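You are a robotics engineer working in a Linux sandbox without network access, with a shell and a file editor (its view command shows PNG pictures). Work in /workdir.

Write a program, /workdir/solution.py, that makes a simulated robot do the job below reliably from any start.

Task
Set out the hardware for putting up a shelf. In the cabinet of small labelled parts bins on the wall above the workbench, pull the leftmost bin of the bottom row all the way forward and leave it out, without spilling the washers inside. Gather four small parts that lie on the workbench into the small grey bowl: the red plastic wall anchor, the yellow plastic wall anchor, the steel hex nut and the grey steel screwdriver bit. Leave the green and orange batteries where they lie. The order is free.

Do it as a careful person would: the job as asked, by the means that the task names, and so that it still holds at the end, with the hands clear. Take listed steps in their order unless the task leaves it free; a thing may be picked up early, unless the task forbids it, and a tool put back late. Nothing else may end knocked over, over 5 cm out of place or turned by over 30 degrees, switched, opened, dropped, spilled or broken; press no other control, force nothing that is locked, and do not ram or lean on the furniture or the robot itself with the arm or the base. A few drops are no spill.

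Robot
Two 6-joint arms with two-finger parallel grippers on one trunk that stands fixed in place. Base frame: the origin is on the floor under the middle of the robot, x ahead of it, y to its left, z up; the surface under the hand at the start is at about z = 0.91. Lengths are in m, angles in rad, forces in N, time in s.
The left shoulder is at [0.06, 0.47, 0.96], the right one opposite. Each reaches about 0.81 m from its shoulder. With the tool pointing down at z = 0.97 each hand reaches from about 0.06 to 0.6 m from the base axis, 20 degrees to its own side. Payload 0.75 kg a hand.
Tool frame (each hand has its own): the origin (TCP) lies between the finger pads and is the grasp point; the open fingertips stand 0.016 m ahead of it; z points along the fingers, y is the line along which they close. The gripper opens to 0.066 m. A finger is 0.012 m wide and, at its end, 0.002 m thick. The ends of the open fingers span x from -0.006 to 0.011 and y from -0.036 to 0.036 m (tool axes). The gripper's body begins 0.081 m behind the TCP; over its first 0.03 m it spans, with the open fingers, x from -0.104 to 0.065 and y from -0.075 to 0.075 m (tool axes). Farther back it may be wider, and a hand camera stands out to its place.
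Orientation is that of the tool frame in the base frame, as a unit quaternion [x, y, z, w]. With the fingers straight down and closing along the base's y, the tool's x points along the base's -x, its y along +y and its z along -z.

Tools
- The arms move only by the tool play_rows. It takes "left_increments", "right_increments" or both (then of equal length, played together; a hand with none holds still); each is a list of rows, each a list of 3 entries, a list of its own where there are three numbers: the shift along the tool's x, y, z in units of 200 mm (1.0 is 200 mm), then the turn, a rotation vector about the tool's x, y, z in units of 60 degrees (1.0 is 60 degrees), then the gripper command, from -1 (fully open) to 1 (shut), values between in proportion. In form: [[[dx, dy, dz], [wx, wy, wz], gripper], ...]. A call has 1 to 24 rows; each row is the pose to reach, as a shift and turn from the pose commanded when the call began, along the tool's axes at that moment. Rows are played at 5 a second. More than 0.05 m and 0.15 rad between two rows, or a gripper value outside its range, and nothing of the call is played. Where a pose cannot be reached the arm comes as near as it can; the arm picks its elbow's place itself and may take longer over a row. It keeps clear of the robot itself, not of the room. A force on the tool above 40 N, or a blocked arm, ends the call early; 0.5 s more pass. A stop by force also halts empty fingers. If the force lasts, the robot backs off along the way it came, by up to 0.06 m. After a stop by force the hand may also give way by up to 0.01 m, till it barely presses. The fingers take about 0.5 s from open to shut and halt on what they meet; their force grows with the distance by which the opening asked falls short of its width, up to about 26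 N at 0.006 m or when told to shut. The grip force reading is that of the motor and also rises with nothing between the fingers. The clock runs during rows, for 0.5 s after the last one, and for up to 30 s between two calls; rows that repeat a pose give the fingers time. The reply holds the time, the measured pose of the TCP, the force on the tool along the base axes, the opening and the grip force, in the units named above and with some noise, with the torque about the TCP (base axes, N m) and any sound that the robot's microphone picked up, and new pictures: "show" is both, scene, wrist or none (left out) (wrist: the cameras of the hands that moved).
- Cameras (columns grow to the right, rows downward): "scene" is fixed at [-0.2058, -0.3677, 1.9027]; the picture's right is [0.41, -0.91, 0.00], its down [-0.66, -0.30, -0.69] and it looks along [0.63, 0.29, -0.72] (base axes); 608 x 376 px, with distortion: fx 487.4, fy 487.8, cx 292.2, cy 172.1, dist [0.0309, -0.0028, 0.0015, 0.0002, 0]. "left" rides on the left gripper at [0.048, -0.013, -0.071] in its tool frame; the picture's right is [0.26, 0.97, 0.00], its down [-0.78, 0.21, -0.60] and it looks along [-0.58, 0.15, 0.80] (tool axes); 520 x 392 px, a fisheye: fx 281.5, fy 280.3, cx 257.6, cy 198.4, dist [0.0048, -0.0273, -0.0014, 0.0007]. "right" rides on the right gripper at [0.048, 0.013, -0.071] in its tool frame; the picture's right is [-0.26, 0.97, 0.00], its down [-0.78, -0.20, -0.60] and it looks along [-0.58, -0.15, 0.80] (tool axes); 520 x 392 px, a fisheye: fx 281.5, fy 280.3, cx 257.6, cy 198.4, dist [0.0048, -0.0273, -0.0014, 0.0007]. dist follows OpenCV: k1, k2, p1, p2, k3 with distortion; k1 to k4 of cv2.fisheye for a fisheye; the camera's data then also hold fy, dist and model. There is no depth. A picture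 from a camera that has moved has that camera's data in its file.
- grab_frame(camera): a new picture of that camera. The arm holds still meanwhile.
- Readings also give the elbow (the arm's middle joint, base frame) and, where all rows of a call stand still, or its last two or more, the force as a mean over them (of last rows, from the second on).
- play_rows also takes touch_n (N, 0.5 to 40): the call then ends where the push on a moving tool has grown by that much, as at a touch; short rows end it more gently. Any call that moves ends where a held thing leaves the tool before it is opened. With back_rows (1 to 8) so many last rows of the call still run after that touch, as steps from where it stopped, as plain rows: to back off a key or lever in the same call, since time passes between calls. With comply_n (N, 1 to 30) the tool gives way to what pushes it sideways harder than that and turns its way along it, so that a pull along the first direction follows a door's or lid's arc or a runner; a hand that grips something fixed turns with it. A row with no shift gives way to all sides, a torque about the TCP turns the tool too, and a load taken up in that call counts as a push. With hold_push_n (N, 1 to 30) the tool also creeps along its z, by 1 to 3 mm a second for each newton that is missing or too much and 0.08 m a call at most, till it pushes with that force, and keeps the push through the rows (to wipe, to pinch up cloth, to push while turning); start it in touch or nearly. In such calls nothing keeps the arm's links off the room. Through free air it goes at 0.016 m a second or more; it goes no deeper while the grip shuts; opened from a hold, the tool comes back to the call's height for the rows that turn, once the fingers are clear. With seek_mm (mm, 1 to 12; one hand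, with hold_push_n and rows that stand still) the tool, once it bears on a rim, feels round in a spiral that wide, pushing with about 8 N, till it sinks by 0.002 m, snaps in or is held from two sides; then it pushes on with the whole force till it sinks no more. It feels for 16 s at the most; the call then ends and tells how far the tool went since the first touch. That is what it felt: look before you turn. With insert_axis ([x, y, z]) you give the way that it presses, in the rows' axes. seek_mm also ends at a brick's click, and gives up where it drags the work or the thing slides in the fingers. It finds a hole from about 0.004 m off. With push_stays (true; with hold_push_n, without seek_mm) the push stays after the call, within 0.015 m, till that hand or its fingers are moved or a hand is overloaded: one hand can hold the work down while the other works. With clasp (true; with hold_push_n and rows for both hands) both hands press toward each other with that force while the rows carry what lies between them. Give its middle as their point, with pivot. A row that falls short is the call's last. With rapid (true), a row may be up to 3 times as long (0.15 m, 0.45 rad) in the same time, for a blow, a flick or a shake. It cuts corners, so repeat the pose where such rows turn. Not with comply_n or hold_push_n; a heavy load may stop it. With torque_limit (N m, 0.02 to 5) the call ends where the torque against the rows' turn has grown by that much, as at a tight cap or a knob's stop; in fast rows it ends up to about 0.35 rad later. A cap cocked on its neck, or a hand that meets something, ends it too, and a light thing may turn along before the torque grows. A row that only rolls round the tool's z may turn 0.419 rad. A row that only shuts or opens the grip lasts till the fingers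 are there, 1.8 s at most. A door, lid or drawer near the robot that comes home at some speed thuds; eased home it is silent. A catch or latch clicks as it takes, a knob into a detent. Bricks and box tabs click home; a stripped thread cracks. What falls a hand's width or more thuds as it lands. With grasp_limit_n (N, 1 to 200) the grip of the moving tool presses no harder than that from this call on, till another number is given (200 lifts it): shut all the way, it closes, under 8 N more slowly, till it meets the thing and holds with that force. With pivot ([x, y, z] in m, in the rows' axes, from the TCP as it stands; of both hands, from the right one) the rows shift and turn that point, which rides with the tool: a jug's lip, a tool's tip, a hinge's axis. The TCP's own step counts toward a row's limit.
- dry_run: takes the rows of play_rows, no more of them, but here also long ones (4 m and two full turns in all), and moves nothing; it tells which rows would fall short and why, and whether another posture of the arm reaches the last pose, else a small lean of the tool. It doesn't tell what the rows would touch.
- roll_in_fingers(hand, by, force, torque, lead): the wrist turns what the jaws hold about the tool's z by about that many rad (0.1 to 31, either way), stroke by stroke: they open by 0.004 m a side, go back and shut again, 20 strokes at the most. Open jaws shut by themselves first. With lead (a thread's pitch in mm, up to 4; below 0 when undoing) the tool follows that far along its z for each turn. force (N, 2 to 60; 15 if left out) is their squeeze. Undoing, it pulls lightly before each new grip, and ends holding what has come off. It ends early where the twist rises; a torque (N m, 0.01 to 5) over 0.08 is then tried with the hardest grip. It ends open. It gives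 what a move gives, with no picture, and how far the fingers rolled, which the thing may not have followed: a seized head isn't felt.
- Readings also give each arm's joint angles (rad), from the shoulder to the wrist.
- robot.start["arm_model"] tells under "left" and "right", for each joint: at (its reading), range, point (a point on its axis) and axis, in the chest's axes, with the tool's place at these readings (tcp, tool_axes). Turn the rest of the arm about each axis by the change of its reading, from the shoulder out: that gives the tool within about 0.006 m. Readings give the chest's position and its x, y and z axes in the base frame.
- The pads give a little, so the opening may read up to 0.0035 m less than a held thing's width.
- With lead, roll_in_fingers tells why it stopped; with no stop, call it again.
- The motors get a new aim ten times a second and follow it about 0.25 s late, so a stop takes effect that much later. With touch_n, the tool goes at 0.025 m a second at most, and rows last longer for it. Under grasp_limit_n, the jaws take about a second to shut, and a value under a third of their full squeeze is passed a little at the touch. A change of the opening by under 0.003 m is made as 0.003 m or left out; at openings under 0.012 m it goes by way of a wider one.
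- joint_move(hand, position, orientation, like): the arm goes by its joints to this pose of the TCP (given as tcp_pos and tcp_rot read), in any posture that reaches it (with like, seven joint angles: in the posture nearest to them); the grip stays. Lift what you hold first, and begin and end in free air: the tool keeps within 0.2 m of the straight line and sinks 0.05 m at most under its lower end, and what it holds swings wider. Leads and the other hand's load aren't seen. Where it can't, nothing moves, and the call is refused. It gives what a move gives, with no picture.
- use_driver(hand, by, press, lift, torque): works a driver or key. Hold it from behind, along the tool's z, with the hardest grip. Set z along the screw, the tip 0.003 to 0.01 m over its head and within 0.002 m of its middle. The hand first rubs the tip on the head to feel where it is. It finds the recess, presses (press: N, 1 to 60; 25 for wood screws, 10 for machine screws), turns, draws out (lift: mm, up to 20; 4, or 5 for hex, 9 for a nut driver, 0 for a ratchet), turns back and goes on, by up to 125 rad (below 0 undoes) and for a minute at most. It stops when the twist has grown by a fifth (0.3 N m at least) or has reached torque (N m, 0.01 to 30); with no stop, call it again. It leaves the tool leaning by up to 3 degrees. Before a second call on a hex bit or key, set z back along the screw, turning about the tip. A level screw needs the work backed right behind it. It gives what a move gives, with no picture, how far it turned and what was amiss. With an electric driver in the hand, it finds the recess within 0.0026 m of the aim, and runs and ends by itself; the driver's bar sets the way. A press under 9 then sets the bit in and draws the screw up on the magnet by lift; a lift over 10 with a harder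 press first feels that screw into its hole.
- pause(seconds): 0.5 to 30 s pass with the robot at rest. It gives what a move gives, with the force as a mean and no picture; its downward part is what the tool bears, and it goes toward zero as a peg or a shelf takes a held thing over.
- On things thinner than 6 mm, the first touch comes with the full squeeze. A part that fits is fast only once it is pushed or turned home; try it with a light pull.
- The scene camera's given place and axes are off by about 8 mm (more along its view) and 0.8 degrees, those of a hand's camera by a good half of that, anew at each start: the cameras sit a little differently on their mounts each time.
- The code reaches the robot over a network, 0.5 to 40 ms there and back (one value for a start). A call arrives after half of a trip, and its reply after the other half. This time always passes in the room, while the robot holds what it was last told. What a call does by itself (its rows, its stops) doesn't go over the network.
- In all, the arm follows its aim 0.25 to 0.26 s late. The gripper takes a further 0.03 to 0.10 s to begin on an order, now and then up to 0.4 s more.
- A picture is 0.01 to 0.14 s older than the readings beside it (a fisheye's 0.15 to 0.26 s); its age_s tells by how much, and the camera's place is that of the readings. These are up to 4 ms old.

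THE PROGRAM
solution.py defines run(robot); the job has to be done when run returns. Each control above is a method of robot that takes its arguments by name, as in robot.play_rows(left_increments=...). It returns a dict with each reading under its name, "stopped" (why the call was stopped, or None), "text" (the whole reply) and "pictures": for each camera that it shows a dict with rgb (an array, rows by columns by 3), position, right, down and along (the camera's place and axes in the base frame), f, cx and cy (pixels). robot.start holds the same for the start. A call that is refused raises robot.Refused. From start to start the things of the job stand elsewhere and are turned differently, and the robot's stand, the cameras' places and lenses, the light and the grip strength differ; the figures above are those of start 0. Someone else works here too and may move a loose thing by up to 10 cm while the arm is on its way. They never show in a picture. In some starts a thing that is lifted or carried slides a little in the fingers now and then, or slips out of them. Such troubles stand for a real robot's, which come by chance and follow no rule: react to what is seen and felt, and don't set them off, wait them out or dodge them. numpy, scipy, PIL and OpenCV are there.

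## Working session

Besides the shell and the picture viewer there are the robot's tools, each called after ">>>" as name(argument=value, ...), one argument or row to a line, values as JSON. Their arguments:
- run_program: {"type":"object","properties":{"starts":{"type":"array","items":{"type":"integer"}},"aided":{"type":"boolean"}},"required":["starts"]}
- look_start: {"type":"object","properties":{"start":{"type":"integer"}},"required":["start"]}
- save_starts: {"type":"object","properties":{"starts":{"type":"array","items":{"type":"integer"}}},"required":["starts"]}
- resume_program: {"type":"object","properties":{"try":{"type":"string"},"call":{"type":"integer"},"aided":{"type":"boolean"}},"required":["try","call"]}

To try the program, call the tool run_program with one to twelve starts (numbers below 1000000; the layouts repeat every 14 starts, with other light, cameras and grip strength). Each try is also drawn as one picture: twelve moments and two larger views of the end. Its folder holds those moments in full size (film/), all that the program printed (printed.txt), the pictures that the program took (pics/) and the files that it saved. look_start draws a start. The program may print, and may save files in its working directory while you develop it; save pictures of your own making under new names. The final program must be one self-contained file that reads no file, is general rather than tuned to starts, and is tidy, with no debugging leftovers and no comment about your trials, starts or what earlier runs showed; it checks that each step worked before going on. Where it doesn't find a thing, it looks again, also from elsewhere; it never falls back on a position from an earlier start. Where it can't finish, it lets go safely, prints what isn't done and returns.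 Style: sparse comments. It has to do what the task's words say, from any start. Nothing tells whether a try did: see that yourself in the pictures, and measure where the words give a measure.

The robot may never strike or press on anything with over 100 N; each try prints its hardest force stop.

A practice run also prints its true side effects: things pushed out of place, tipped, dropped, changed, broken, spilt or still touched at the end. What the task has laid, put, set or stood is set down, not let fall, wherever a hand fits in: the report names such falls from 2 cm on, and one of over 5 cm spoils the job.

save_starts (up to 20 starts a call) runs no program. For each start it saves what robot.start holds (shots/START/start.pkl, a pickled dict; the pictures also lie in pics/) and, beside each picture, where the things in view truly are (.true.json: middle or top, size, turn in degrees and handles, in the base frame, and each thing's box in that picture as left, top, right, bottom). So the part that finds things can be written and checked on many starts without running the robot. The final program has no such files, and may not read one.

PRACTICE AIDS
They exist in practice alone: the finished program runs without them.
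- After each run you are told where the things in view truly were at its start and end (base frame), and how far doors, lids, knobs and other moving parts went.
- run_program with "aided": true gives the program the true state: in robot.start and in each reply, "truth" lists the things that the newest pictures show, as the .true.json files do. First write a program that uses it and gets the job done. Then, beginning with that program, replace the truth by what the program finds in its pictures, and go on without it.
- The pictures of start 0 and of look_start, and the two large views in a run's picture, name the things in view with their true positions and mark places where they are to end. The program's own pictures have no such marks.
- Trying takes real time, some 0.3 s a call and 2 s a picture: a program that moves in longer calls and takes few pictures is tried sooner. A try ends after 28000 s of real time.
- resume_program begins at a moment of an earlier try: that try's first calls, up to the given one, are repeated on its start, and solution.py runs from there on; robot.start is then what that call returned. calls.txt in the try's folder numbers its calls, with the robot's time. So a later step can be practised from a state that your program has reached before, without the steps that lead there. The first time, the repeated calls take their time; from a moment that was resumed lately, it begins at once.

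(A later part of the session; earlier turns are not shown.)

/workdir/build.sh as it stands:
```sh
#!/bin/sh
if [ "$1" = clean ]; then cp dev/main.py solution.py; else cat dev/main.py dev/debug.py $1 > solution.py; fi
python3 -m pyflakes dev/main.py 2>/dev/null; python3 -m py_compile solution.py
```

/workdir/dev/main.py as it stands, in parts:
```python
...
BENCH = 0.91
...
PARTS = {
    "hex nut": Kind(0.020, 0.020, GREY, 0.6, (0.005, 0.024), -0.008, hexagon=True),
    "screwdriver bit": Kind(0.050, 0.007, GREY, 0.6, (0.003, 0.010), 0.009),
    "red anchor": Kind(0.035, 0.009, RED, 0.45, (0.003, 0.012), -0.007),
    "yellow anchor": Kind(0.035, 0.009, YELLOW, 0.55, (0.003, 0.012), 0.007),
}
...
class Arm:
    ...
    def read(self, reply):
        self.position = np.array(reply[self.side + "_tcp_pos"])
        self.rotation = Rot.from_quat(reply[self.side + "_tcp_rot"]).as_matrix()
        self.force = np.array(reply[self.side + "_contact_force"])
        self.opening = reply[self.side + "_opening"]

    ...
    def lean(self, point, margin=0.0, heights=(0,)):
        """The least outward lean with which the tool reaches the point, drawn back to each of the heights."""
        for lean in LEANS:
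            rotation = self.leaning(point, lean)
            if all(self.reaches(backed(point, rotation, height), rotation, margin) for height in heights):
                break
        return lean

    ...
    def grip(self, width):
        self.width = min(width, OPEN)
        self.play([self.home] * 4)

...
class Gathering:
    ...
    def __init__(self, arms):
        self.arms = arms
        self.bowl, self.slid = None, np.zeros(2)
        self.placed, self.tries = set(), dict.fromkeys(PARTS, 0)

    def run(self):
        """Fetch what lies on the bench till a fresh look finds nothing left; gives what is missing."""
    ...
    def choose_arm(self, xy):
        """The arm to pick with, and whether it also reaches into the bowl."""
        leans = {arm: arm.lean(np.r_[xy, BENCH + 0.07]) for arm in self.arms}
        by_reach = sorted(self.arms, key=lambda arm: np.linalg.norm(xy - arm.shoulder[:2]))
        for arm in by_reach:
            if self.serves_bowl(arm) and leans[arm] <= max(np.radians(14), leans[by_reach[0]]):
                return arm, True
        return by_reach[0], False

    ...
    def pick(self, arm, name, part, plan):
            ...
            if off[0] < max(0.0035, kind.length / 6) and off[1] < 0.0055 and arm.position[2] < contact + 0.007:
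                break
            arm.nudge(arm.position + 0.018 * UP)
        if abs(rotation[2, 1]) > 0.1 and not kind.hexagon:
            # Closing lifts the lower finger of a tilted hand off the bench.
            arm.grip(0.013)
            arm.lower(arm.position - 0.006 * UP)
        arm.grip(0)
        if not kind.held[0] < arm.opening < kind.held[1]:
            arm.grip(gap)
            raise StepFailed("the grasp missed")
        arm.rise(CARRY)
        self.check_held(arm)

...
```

```bash
cd /workdir && cp dev/main.py dev/main_v5b.py && python3 - <<'EOF'
p='dev/main.py'; s=open(p).read()
def rep(a,b):
    global s
    assert s.count(a)==1,a
    s=s.replace(a,b)
rep("""        self.placed, self.tries = set(), dict.fromkeys(PARTS, 0)
""","""        self.placed, self.tries = set(), dict.fromkeys(PARTS, 0)
        self.fumbled = None
""")
rep('''        """The arm to pick with, and whether it also reaches into the bowl."""
        leans = {arm: arm.lean(np.r_[xy, BENCH + 0.07]) for arm in self.arms}
        by_reach = sorted(self.arms, key=lambda arm: np.linalg.norm(xy - arm.shoulder[:2]))
''','''        """The arm to pick with, after a miss rather the other one, and whether it also reaches into the bowl."""
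        leans = {arm: arm.lean(np.r_[xy, BENCH + 0.07]) for arm in self.arms}
        able = [arm for arm in self.arms if arm is not self.fumbled and leans[arm] < np.radians(20)]
        by_reach = sorted(able or self.arms, key=lambda arm: np.linalg.norm(xy - arm.shoulder[:2]))
''')
rep("""        if not kind.held[0] < arm.opening < kind.held[1]:
            arm.grip(gap)
""","""        self.fumbled = None if kind.held[0] < arm.opening < kind.held[1] else arm
        if self.fumbled:
            arm.grip(gap)
""")
open(p,'w').write(s)
EOF
diff dev/main_v5b.py dev/main.py
cat > dev/faults4.py <<'EOF'

# test only: the first grasp of each part near the middle is treated as a miss
_pick0, _seen = Gathering.pick, set()
def _pick(s, arm, name, part, plan):
    if name in _seen or abs(part.xy[1]) > 0.2:
        return _pick0(s, arm, name, part, plan)
    _seen.add(name); kind = PARTS[name]; PARTS[name] = kind._replace(held=(1, 2))
    try: return _pick0(s, arm, name, part, plan)
    finally: PARTS[name] = kind
Gathering.pick = _pick
EOF
./build.sh dev/faults4.py; awk 'length>120' dev/main.py
```

```text
536a537
>         self.fumbled = None
625c626
<         """The arm to pick with, and whether it also reaches into the bowl."""
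---
>         """The arm to pick with, after a miss rather the other one, and whether it also reaches into the bowl."""
627c628,629
<         by_reach = sorted(self.arms, key=lambda arm: np.linalg.norm(xy - arm.shoulder[:2]))
---
>         able = [arm for arm in self.arms if arm is not self.fumbled and leans[arm] < np.radians(20)]
>         by_reach = sorted(able or self.arms, key=lambda arm: np.linalg.norm(xy - arm.shoulder[:2]))
768c770,771
<         if not kind.held[0] < arm.opening < kind.held[1]:
---
>         self.fumbled = None if kind.held[0] < arm.opening < kind.held[1] else arm
>         if self.fumbled:
```

>>> run_program(
  starts=[2008,2016,2019,2018],
  aided=false,
)

```text
start 2008: the program ran to its end; ended at 380 s after 302 calls; force stops 0; side effects: none; picture: runs/032_start2008/film.png
truly, at the start (base frame, m): grommets drawer middle [0.826, -0.574, 1.146], slid to 0.0 (shut 0.0, open 0.09); wall anchor middle [0.402, 0.01, 0.914], turned -105.0 degrees; small bowl middle [0.364, -0.116, 0.937], turned -83.0 degrees; wall anchor middle [0.382, 0.101, 0.914], turned 137.0 degrees; hex nut middle [0.378, -0.43, 0.914], turned -85.0 degrees; driver bit middle [0.393, -0.218, 0.914], turned -99.0 degrees; dehydrator dial middle [0.528, 0.48, 1.12], turned to 0.0 degrees (shut 0.0, open 120.0); left bracket screw head middle [0.38, -0.75, 0.97], turned to 0.0 degrees (shut 0.0, open 360.0); AA battery middle [0.508, -0.331, 0.917], turned -16.0 degrees; AA battery middle [0.471, -0.28, 0.917], turned -66.0 degrees; top drying tray middle [0.642, 0.58, 1.029], slid to 0.0 (shut 0.0, open 0.2); empty can middle [0.635, -0.52, 0.975], turned -110.0 degrees; AA battery middle [0.519, -0.241, 0.917], turned 147.0 degrees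; empty can middle [0.635, -0.61, 0.975], turned 30.0 degrees; middle drying tray middle [0.642, 0.58, 0.967], slid to 0.0 (shut 0.0, open 0.2); food dehydrator middle [0.685, 0.58, 1.01], turned -90.0 degrees
truly, at the end (base frame, m): grommets drawer middle [0.736, -0.574, 1.146], slid to 0.09 (shut 0.0, open 0.09); wall anchor middle [0.354, -0.117, 0.926], turned -157.0 degrees; small bowl middle [0.364, -0.116, 0.937], turned -83.0 degrees; wall anchor middle [0.366, -0.103, 0.926], turned -155.0 degrees; hex nut middle [0.376, -0.133, 0.921], turned -34.0 degrees; driver bit middle [0.353, -0.11, 0.92], turned -40.0 degrees; dehydrator dial middle [0.528, 0.48, 1.12], turned to 0.0 degrees (shut 0.0, open 120.0); left bracket screw head middle [0.38, -0.75, 0.97], turned to 0.0 degrees (shut 0.0, open 360.0); AA battery middle [0.508, -0.331, 0.917], turned -16.0 degrees; AA battery middle [0.471, -0.28, 0.917], turned -66.0 degrees; left bracket screw middle [0.38, -0.75, 0.96], slid to 0.0 (shut 0.0, open 0.016); top drying tray middle [0.642, 0.58, 1.029], slid to 0.0 (shut 0.0, open 0.2); empty can middle [0.635, -0.52, 0.975], turned -110.0 degrees; AA battery middle [0.519, -0.241, 0.917], turned 147.0 degrees; middle bracket screw middle [0.38, -0.81, 0.96], slid to 0.0 (shut 0.0, open 0.016); middle drying tray middle [0.642, 0.58, 0.967], slid to 0.0 (shut 0.0, open 0.2)
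truly, parts that move: grommets drawer slides from 0 (shut) to 90 (open) mm: 0 at the start, 0 to 90 on the way, 90 at the end; dehydrator dial turns from 0 (shut) to 120 (open) degrees: 0 at the start, 0 to 0 on the way, 0 at the end; left bracket screw head turns from 0 (shut) to 360 (open) degrees: 0 at the start, 0 to 0 on the way, 0 at the end; top drying tray slides from 0 (shut) to 200 (open) mm: 0 at the start, 0 to 0 on the way, 0 at the end; middle drying tray slides from 0 (shut) to 200 (open) mm: 0 at the start, 0 to 0 on the way, 0 at the end; test key slides from 0 (shut) to 2 (open) mm: -0 at the start, -0 to -0 on the way, -0 at the end; left bracket screw slides from 0 (shut) to 16 (open) mm: 0 at the start, 0 to 0 on the way, 0 at the end; middle bracket screw slides from 0 (shut) to 16 (open) mm: 0 at the start, 0 to 0 on the way, 0 at the end
red anchor: the grasp missed
yellow anchor: the grasp missed
Done: the four parts are in the bowl and the bin is out.

start 2016: the program ran to its end; ended at 353 s after 261 calls; force stops 0; side effects: none; picture: runs/032_start2016/film.png
truly, at the start (base frame, m): grommets drawer middle [0.826, -0.474, 1.146], slid to 0.0 (shut 0.0, open 0.09); wall anchor middle [0.274, 0.031, 0.914], turned 142.0 degrees; small bowl middle [0.381, -0.07, 0.937], turned -175.0 degrees; wall anchor middle [0.291, 0.177, 0.914], turned -153.0 degrees; hex nut middle [0.469, -0.23, 0.914], turned -4.0 degrees; driver bit middle [0.362, -0.185, 0.914], turned -83.0 degrees; dehydrator dial middle [0.528, 0.58, 1.12], turned to 0.0 degrees (shut 0.0, open 120.0); empty can middle [0.635, -0.51, 0.975], turned 30.0 degrees; empty can middle [0.635, -0.42, 0.975], turned -110.0 degrees; top drying tray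 middle [0.642, 0.68, 1.029], slid to 0.0 (shut 0.0, open 0.2); recycling crate middle [0.68, -0.51, 0.97], turned -90.0 degrees; middle drying tray middle [0.642, 0.68, 0.967], slid to 0.0 (shut 0.0, open 0.2)
truly, at the end (base frame, m): grommets drawer middle [0.736, -0.474, 1.146], slid to 0.09 (shut 0.0, open 0.09); wall anchor middle [0.388, -0.074, 0.929], turned 140.0 degrees; small bowl middle [0.381, -0.07, 0.937], turned -175.0 degrees; wall anchor middle [0.376, -0.054, 0.926], turned -155.0 degrees; hex nut middle [0.385, -0.076, 0.921], turned 22.0 degrees; driver bit middle [0.373, -0.063, 0.92], turned -49.0 degrees; dehydrator dial middle [0.528, 0.58, 1.12], turned to 0.0 degrees (shut 0.0, open 120.0); left bracket screw head middle [0.38, -0.65, 0.97], turned to 0.0 degrees (shut 0.0, open 360.0); left bracket screw middle [0.38, -0.65, 0.96], slid to 0.0 (shut 0.0, open 0.016); middle bracket screw head middle [0.38, -0.71, 0.97], turned to 0.0 degrees (shut 0.0, open 360.0); middle bracket screw middle [0.38, -0.71, 0.96], slid to 0.0 (shut 0.0, open 0.016); empty can middle [0.635, -0.51, 0.975], turned 30.0 degrees; empty can middle [0.635, -0.42, 0.975], turned -110.0 degrees; AA battery middle [0.471, -0.18, 0.917], turned -66.0 degrees; top drying tray middle [0.642, 0.68, 1.029], slid to 0.0 (shut 0.0, open 0.2); recycling crate middle [0.68, -0.51, 0.97], turned -90.0 degrees
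truly, parts that move: grommets drawer slides from 0 (shut) to 90 (open) mm: 0 at the start, 0 to 90 on the way, 90 at the end; dehydrator dial turns from 0 (shut) to 120 (open) degrees: 0 at the start, 0 to 0 on the way, 0 at the end; top drying tray slides from 0 (shut) to 200 (open) mm: 0 at the start, 0 to 0 on the way, 0 at the end; middle drying tray slides from 0 (shut) to 200 (open) mm: 0 at the start, 0 to 0 on the way, 0 at the end; test key slides from 0 (shut) to 2 (open) mm: -0 at the start, -0 to -0 on the way, -0 at the end; workbench top drawer slides from 0 (shut) to 420 (open) mm: 0 at the start, 0 to 0 on the way, 0 at the end; left bracket screw head turns from 0 (shut) to 360 (open) degrees: 0 at the start, 0 to 0 on the way, 0 at the end; left bracket screw slides from 0 (shut) to 16 (open) mm: 0 at the start, 0 to 0 on the way, 0 at the end
screwdriver bit: the grasp missed
red anchor: the grasp missed
yellow anchor: the grasp missed
Done: the four parts are in the bowl and the bin is out.

start 2019: the program ran to its end; ended at 380 s after 275 calls; force stops 0; side effects: none; picture: runs/032_start2019/film.png
truly, at the start (base frame, m): grommets drawer middle [0.826, -0.424, 1.146], slid to 0.0 (shut 0.0, open 0.09); wall anchor middle [0.465, 0.106, 0.914], turned 135.0 degrees; small bowl middle [0.396, -0.022, 0.937], turned -1.0 degrees; wall anchor middle [0.445, 0.338, 0.914], turned 23.0 degrees; hex nut middle [0.379, -0.237, 0.914], turned 32.0 degrees; driver bit middle [0.274, -0.028, 0.914], turned 159.0 degrees; dehydrator dial middle [0.528, 0.63, 1.12], turned to 0.0 degrees (shut 0.0, open 120.0); empty can middle [0.635, -0.46, 0.975], turned 30.0 degrees; empty can middle [0.635, -0.37, 0.975], turned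 -110.0 degrees; spare drill battery middle [0.495, 0.18, 0.934], turned -85.0 degrees; AA battery middle [0.508, -0.181, 0.917], turned -16.0 degrees; recycling crate middle [0.68, -0.46, 0.97], turned -90.0 degrees; top drying tray middle [0.642, 0.73, 1.029], slid to 0.0 (shut 0.0, open 0.2); AA battery middle [0.471, -0.13, 0.917], turned -66.0 degrees
truly, at the end (base frame, m): grommets drawer middle [0.736, -0.424, 1.146], slid to 0.09 (shut 0.0, open 0.09); wall anchor middle [0.378, -0.018, 0.924], turned -144.0 degrees; small bowl middle [0.396, -0.022, 0.937], turned -1.0 degrees; wall anchor middle [0.397, -0.018, 0.928], turned 30.0 degrees; hex nut middle [0.407, -0.037, 0.921], turned 24.0 degrees; driver bit middle [0.395, -0.014, 0.92], turned 144.0 degrees; dehydrator dial middle [0.528, 0.63, 1.12], turned to 0.0 degrees (shut 0.0, open 120.0); empty can middle [0.635, -0.46, 0.975], turned 30.0 degrees; empty can middle [0.635, -0.37, 0.975], turned -110.0 degrees; flat washer middle [0.709, -0.424, 1.134], turned 180.0 degrees; spare drill battery middle [0.495, 0.18, 0.934], turned -85.0 degrees; AA battery middle [0.508, -0.181, 0.917], turned -16.0 degrees; recycling crate middle [0.68, -0.46, 0.97], turned -90.0 degrees; top drying tray middle [0.642, 0.73, 1.029], slid to 0.0 (shut 0.0, open 0.2); flat washer middle [0.739, -0.424, 1.134], turned 180.0 degrees
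truly, parts that move: grommets drawer slides from 0 (shut) to 90 (open) mm: 0 at the start, 0 to 90 on the way, 90 at the end; dehydrator dial turns from 0 (shut) to 120 (open) degrees: 0 at the start, 0 to 0 on the way, 0 at the end; top drying tray slides from 0 (shut) to 200 (open) mm: 0 at the start, 0 to 0 on the way, 0 at the end; paint cupboard drawer slides from 0 (shut) to 420 (open) mm: 0 at the start, 0 to 0 on the way, 0 at the end; test key slides from 0 (shut) to 2 (open) mm: -0 at the start, -0 to -0 on the way, -0 at the end; left bracket screw slides from 0 (shut) to 16 (open) mm: 0 at the start, 0 to 0 on the way, 0 at the end; workbench top drawer slides from 0 (shut) to 420 (open) mm: 0 at the start, 0 to 0 on the way, 0 at the end; caps drawer slides from 0 (shut) to 90 (open) mm: 0 at the start, 0 to 0 on the way, 0 at the end
screwdriver bit: the grasp missed
screwdriver bit: the move was cut short
red anchor: the grasp missed
Done: the four parts are in the bowl and the bin is out.

start 2018: the program ran to its end; ended at 511 s after 309 calls; force stops 0; side effects: none; picture: runs/032_start2018/film.png
truly, at the start (base frame, m): grommets drawer middle [0.826, -0.474, 1.146], slid to 0.0 (shut 0.0, open 0.09); wall anchor middle [0.274, 0.105, 0.914], turned 176.0 degrees; small bowl middle [0.369, -0.036, 0.937], turned -48.0 degrees; wall anchor middle [0.428, 0.236, 0.914], turned 12.0 degrees; hex nut middle [0.272, -0.419, 0.914], turned 149.0 degrees; driver bit middle [0.275, -0.317, 0.914], turned -9.0 degrees; dehydrator dial middle [0.528, 0.58, 1.12], turned to 0.0 degrees (shut 0.0, open 120.0); empty can middle [0.635, -0.51, 0.975], turned 30.0 degrees; empty can middle [0.635, -0.42, 0.975], turned -110.0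 degrees; AA battery middle [0.508, -0.231, 0.917], turned -16.0 degrees; AA battery middle [0.471, -0.18, 0.917], turned -66.0 degrees; top drying tray middle [0.642, 0.68, 1.029], slid to 0.0 (shut 0.0, open 0.2); recycling crate middle [0.68, -0.51, 0.97], turned -90.0 degrees; middle drying tray middle [0.642, 0.68, 0.967], slid to 0.0 (shut 0.0, open 0.2)
truly, at the end (base frame, m): grommets drawer middle [0.736, -0.474, 1.146], slid to 0.09 (shut 0.0, open 0.09); wall anchor middle [0.348, -0.033, 0.921], turned 152.0 degrees; small bowl middle [0.369, -0.036, 0.937], turned -48.0 degrees; wall anchor middle [0.375, -0.029, 0.928], turned 27.0 degrees; hex nut middle [0.378, -0.047, 0.921], turned -130.0 degrees; driver bit middle [0.36, -0.032, 0.92], turned -35.0 degrees; dehydrator dial middle [0.528, 0.58, 1.12], turned to 0.0 degrees (shut 0.0, open 120.0); left bracket screw head middle [0.38, -0.65, 0.97], turned to 0.0 degrees (shut 0.0, open 360.0); middle bracket screw head middle [0.38, -0.71, 0.97], turned to 0.0 degrees (shut 0.0, open 360.0); empty can middle [0.635, -0.51, 0.975], turned 30.0 degrees; empty can middle [0.635, -0.42, 0.975], turned -110.0 degrees; AA battery middle [0.508, -0.231, 0.917], turned -16.0 degrees; AA battery middle [0.471, -0.18, 0.917], turned -66.0 degrees; top drying tray middle [0.642, 0.68, 1.029], slid to 0.0 (shut 0.0, open 0.2); recycling crate middle [0.68, -0.51, 0.97], turned -90.0 degrees; middle drying tray middle [0.642, 0.68, 0.967], slid to 0.0 (shut 0.0, open 0.2)
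truly, parts that move: grommets drawer slides from 0 (shut) to 90 (open) mm: 0 at the start, 0 to 90 on the way, 90 at the end; dehydrator dial turns from 0 (shut) to 120 (open) degrees: 0 at the start, 0 to 0 on the way, 0 at the end; top drying tray slides from 0 (shut) to 200 (open) mm: 0 at the start, 0 to 0 on the way, 0 at the end; middle drying tray slides from 0 (shut) to 200 (open) mm: 0 at the start, 0 to 0 on the way, 0 at the end; left bracket screw head turns from 0 (shut) to 360 (open) degrees: 0 at the start, 0 to 0 on the way, 0 at the end; middle bracket screw head turns from 0 (shut) to 360 (open) degrees: 0 at the start, 0 to 0 on the way, 0 at the end; test key slides from 0 (shut) to 2 (open) mm: -0 at the start, -0 to -0 on the way, -0 at the end; workbench top drawer slides from 0 (shut) to 420 (open) mm: 0 at the start, 0 to 0 on the way, 0 at the end
red anchor: the grasp missed
red anchor: the move was cut short
Not done: the red anchor is not known to be in the bowl.
```

```bash
cd /workdir && ./build.sh clean && python3 summ.py 032
```

```text
== 032_start2008
 | 36 r hex 0.90 z927 L4 d353 op20.5 put z938 L1 | 67 r scr 0.99 z927 L2 d442 op5.1 put z939 L1 | 102 r red 0.89 z930 L18 d567 op12.8 | 110 r red 0.89 z929 L18 d565 op6.6
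   PRINT red anchor: the grasp missed
 | 137 l red 0.92 z927 L9 d567 op6.4 SET [331.3, 19.9, 929.3] | 174 l red 0.97 z928 L1 d549 op7.0 put z942 L28 | 209 l yel 0.89 z926 L2 d510 op6.6
   PRINT yellow anchor: the grasp missed
 | 229 l yel 0.94 z926 L2 d510 op7.4 put z946 L28 | tab [751.5, -576.5, 1147.8] L75 op27.4 drawn 90.2 F26
== 032_start2016
 | 36 r hex 0.92 z926 L2 d502 op20.6 put z938 L1 | 66 r scr 0.93 z926 L2 d442 op5.1
   PRINT screwdriver bit: the grasp missed
 | 86 r scr 0.69 z926 L3 d441 op5.8 put z942 L1 | 118 l red 0.75 z926 L2 d515 op6.6
   PRINT red anchor: the grasp missed
 | 142 r red 0.82 z926 L4 d559 op7.5 put z943 L1 | 174 l yel 0.92 z927 L2 d408 op6.6
   PRINT yellow anchor: the grasp missed
 | 193 l yel 0.95 z927 L3 d405 op7.5 put z948 L24 | tab [745.7, -475.9, 1149.5] L75 op27.4 drawn 90.8 F33
== 032_start2018
 | 35 r hex 0.90 z927 L3 d269 op20.7 put z937 L2 | 66 r scr 0.96 z928 L3 d306 op5.3 put z942 L5 | 102 l red 0.81 z927 L3 d448 op6.6
   PRINT red anchor: the grasp missed
 | 121 l red 0.77 z927 L3 d444 op7.7
   123 put_in_bowl<fetch [356.4, -8.1, 1009.1]  STOP stopped in row 8 (left hand): the held thing left the tool; the commanded pose is now the measured one

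   PRINT red anchor: the move was cut short
 | 172 l yel 0.77 z927 L3 d460 op7.5 put z942 L14 | tab [749.3, -476.6, 1149.1] L75 op27.4 drawn 90.1 F27
   PRINT Not done: the red anchor is not known to be in the bowl.

== 032_start2019
 | 36 r hex 0.91 z926 L3 d427 op20.7 put z938 L7 | 67 r scr 0.79 z925 L1 d522 op5.1
   PRINT screwdriver bit: the grasp missed
 | 88 l scr 0.82 z933 L4 d565 op5.9
   90 put_in_bowl<fetch [284.5, -29.0, 1018.5]  STOP stopped in row 5 (left hand): the held thing left the tool; the commanded pose is now the measured one

   PRINT screwdriver bit: the move was cut short
 | 114 r scr 0.76 z924 L1 d511 op5.9 put z937 L12 | 148 l red 0.78 z929 L4 d562 op7.4
   PRINT red anchor: the grasp missed
 | 166 l red 0.79 z930 L1 d557 op7.4 put z946 L17 | 203 l yel 0.87 z928 L3 d431 op6.6 put z946 L16 | tab [743.5, -419.8, 1156.3] L75 op27.3 drawn 91.2 F30
```

```bash
cd /workdir && grep -E "^(7[0-9]|8[0-9]|90) [lr] " runs/032_start2019/log.txt | cut -c1-150; echo; grep -E "^(11[2-9]|12[0-3]) [lr] " runs/032_start2018/log.txt | cut -c1-150; grep -E "^(8[0-9]|9[0-9]) PIC" runs/032_start2019/log.txt;  grep -E "^(11[0-9]|12[0-9]) PIC" runs/032_start2018/log.txt
```

```text
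70 r rise<park t96 [ 273.8  -15.5 1049.7] e [-0.1  1.7 -0.3] L [ 1 -1  1] lean 1 d576 F [-28   0  -6] 0.023 
71 r park<take_turn t101 [ 299.8 -475.6 1158.5] e [-0.7 -6.3  0.2] L [-1 -1  1] lean 2 d466 F [-12   1  -7] 0.023 
72 l look_down_at<hover t105 [ 268.8    4.4 1037.3] e [  2.2   5.4 -12.7] L [-1 -1  1] lean 6 d562 F [-25   1  -7] 0.0659 
74 l pick<_pick t109 [ 265.3  -32.9 1011.7] e [-0.8 -1.7 -0.2] L [-1 -1  1] lean 10 d567 F [-26   0  -5] 0.0238 
75 l pick<_pick t110 [266.  -31.4 976.7] e [-0.1 -0.2 -0.2] L [ 1 -1  1] lean 4 d578 F [-30   0  -6] 0.0238 
77 l pick<_pick t112 [267.8 -32.2 947.9] e [-0.5 -0.6 -3. ] L [ 1 -1 -1] lean 4 d572 F [-7 -1  1] 0.0238 
79 l pick<_pick t114 [270.3 -33.8 940.7] e [-0.3 -0.7 -0.2] L [ 1  0 -1] lean 4 d570 F [24 -1  5] 0.0238 
80 l pick<_pick t115 [270.2 -32.6 932.6] e [-0.4  0.5 -2.3] L [ 1  0 -1] lean 4 d566 F [26  1  6] 0.0238 
81 l lower<pick t116 [270.5 -32.7 931.1] e [0.  0.3 0.3] L [ 1  0 -1] lean 4 d566 F [29  0  7] 0.0238 
82 l lower<pick t117 [270.5 -32.8 931.1] e [-0.1  0.2  1.8] L [ 1  0 -1] lean 4 d566 F [22 -1  6] 0.0238 
83 l lower<pick t117 [270.6 -32.8 931.1] e [0.  0.2 1.8] L [ 1  0 -1] lean 4 d566 F [26 -1  9] 0.0238 
84 l lower<pick t118 [270.6 -32.8 931.1] e [0.  0.2 1.8] L [ 1  0 -1] lean 4 d565 F [25 -1 10] 0.0238 
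85 l lower<pick t119 [270.6 -32.8 931.2] e [0.  0.2 1.9] L [ 1  0 -1] lean 4 d564 F [22 -1 12] 0.0242 
86 l lower<pick t120 [270.8 -30.9 931.9] e [0.2 2.1 2.6] L [ 1  0 -1] lean 4 d564 F [-14  -1  -8] 0.0238 
88 l grip<pick t122 [271.7 -31.  932.9] e [1.1 2.  3.6] L [ 1  0 -1] lean 4 d565 F [-12   0  -2] 0.0059 
89 l rise<pick t124 [ 268.6  -33.7 1023.3] e [-3.1 -2.7  8.3] L [-1  1  1] lean 12 d565 F [10  0 -2] 0.0059 
90 l put_in_bowl<fetch t126 [ 284.5  -29.  1018.5] e [-96.3 -32.5   3.5] L [ 0 -1  0] lean 12 d566 F [-6 -2 -4] 0.0 STOP stopped in row 5 (left hand):

112 l pick<_pick t151 [276.7 103.9 943.2] e [ 1.3 -1.6  3.2] L [ 1  0 -1] lean 1 d459 F [ 6 -1  6] 0.0252 
113 l pick<_pick t152 [275.4 106.4 934.2] e [-0.   0.9  0.2] L [ 1  0 -1] lean 2 d452 F [ 4 -1  5] 0.0252 
114 l lower<pick t152 [275.8 105.7 930.5] e [ 0.4 -0.1 -1.9] L [-1  0 -1] lean 2 d450 F [5 1 6] 0.0252 
115 l lower<pick t153 [274.7 105.7 929.5] e [-0.8  0.1  0.8] L [-1  0 -1] lean 2 d449 F [5 1 5] 0.0252 
116 l lower<pick t154 [275.2 105.3 927.7] e [-0.  -0.3  0. ] L [ 1  0 -1] lean 3 d447 F [5 0 6] 0.0252 
117 l lower<pick t154 [275.6 105.5 926.8] e [0.2 0.1 0.9] L [ 1  0 -1] lean 3 d445 F [ 6  0 13] 0.0257 
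118 l lower<pick t155 [275.6 105.5 926.8] e [ 0.1 -0.   1.8] L [ 1  0 -1] lean 3 d445 F [ 5  0 15] 0.0257 
119 l lower<pick t156 [275.4 105.6 926.8] e [-0.1  0.1  1.8] L [ 1  0 -1] lean 3 d444 F [5 0 4] 0.0253 
121 l grip<pick t158 [275.6 106.4 926.6] e [0.1 0.9 1.6] L [ 1  0 -1] lean 3 d444 F [ 2 -1  0] 0.0077 
122 l rise<pick t160 [ 276.8  104.1 1014.3] e [ 1.2 -2.3 -0.7] L [1 1 1] lean 3 d486 F [ 2  1 -7] 0.0077 
123 l put_in_bowl<fetch t163 [ 356.4   -8.1 1009.1] e [-1.8  0.7 -5.9] L [ 0 -1  0] lean 11 d578 F [5 0 0] 0.0 STOP stopped in row 8 (left hand): the 
87 PIC 21 sight<pick 
95 PIC 22 look_under_rim<hover 
99 PIC 23 sight<pick 
111 PIC 26 sight<pick 
120 PIC 27 sight<pick 
128 PIC 28 look_under_rim<hover 
```

```bash
cd /workdir && cmp solution.py dev/main.py && echo clean && python3 -m pyflakes solution.py; wc -l solution.py; grep -nE "open\(|pickle|truth|imwrite" solution.py; ls -d runs/*start30[0-1][0-9] 2>/dev/null
```

```text
clean
968 solution.py
python3.13: No module named pyflakes
```

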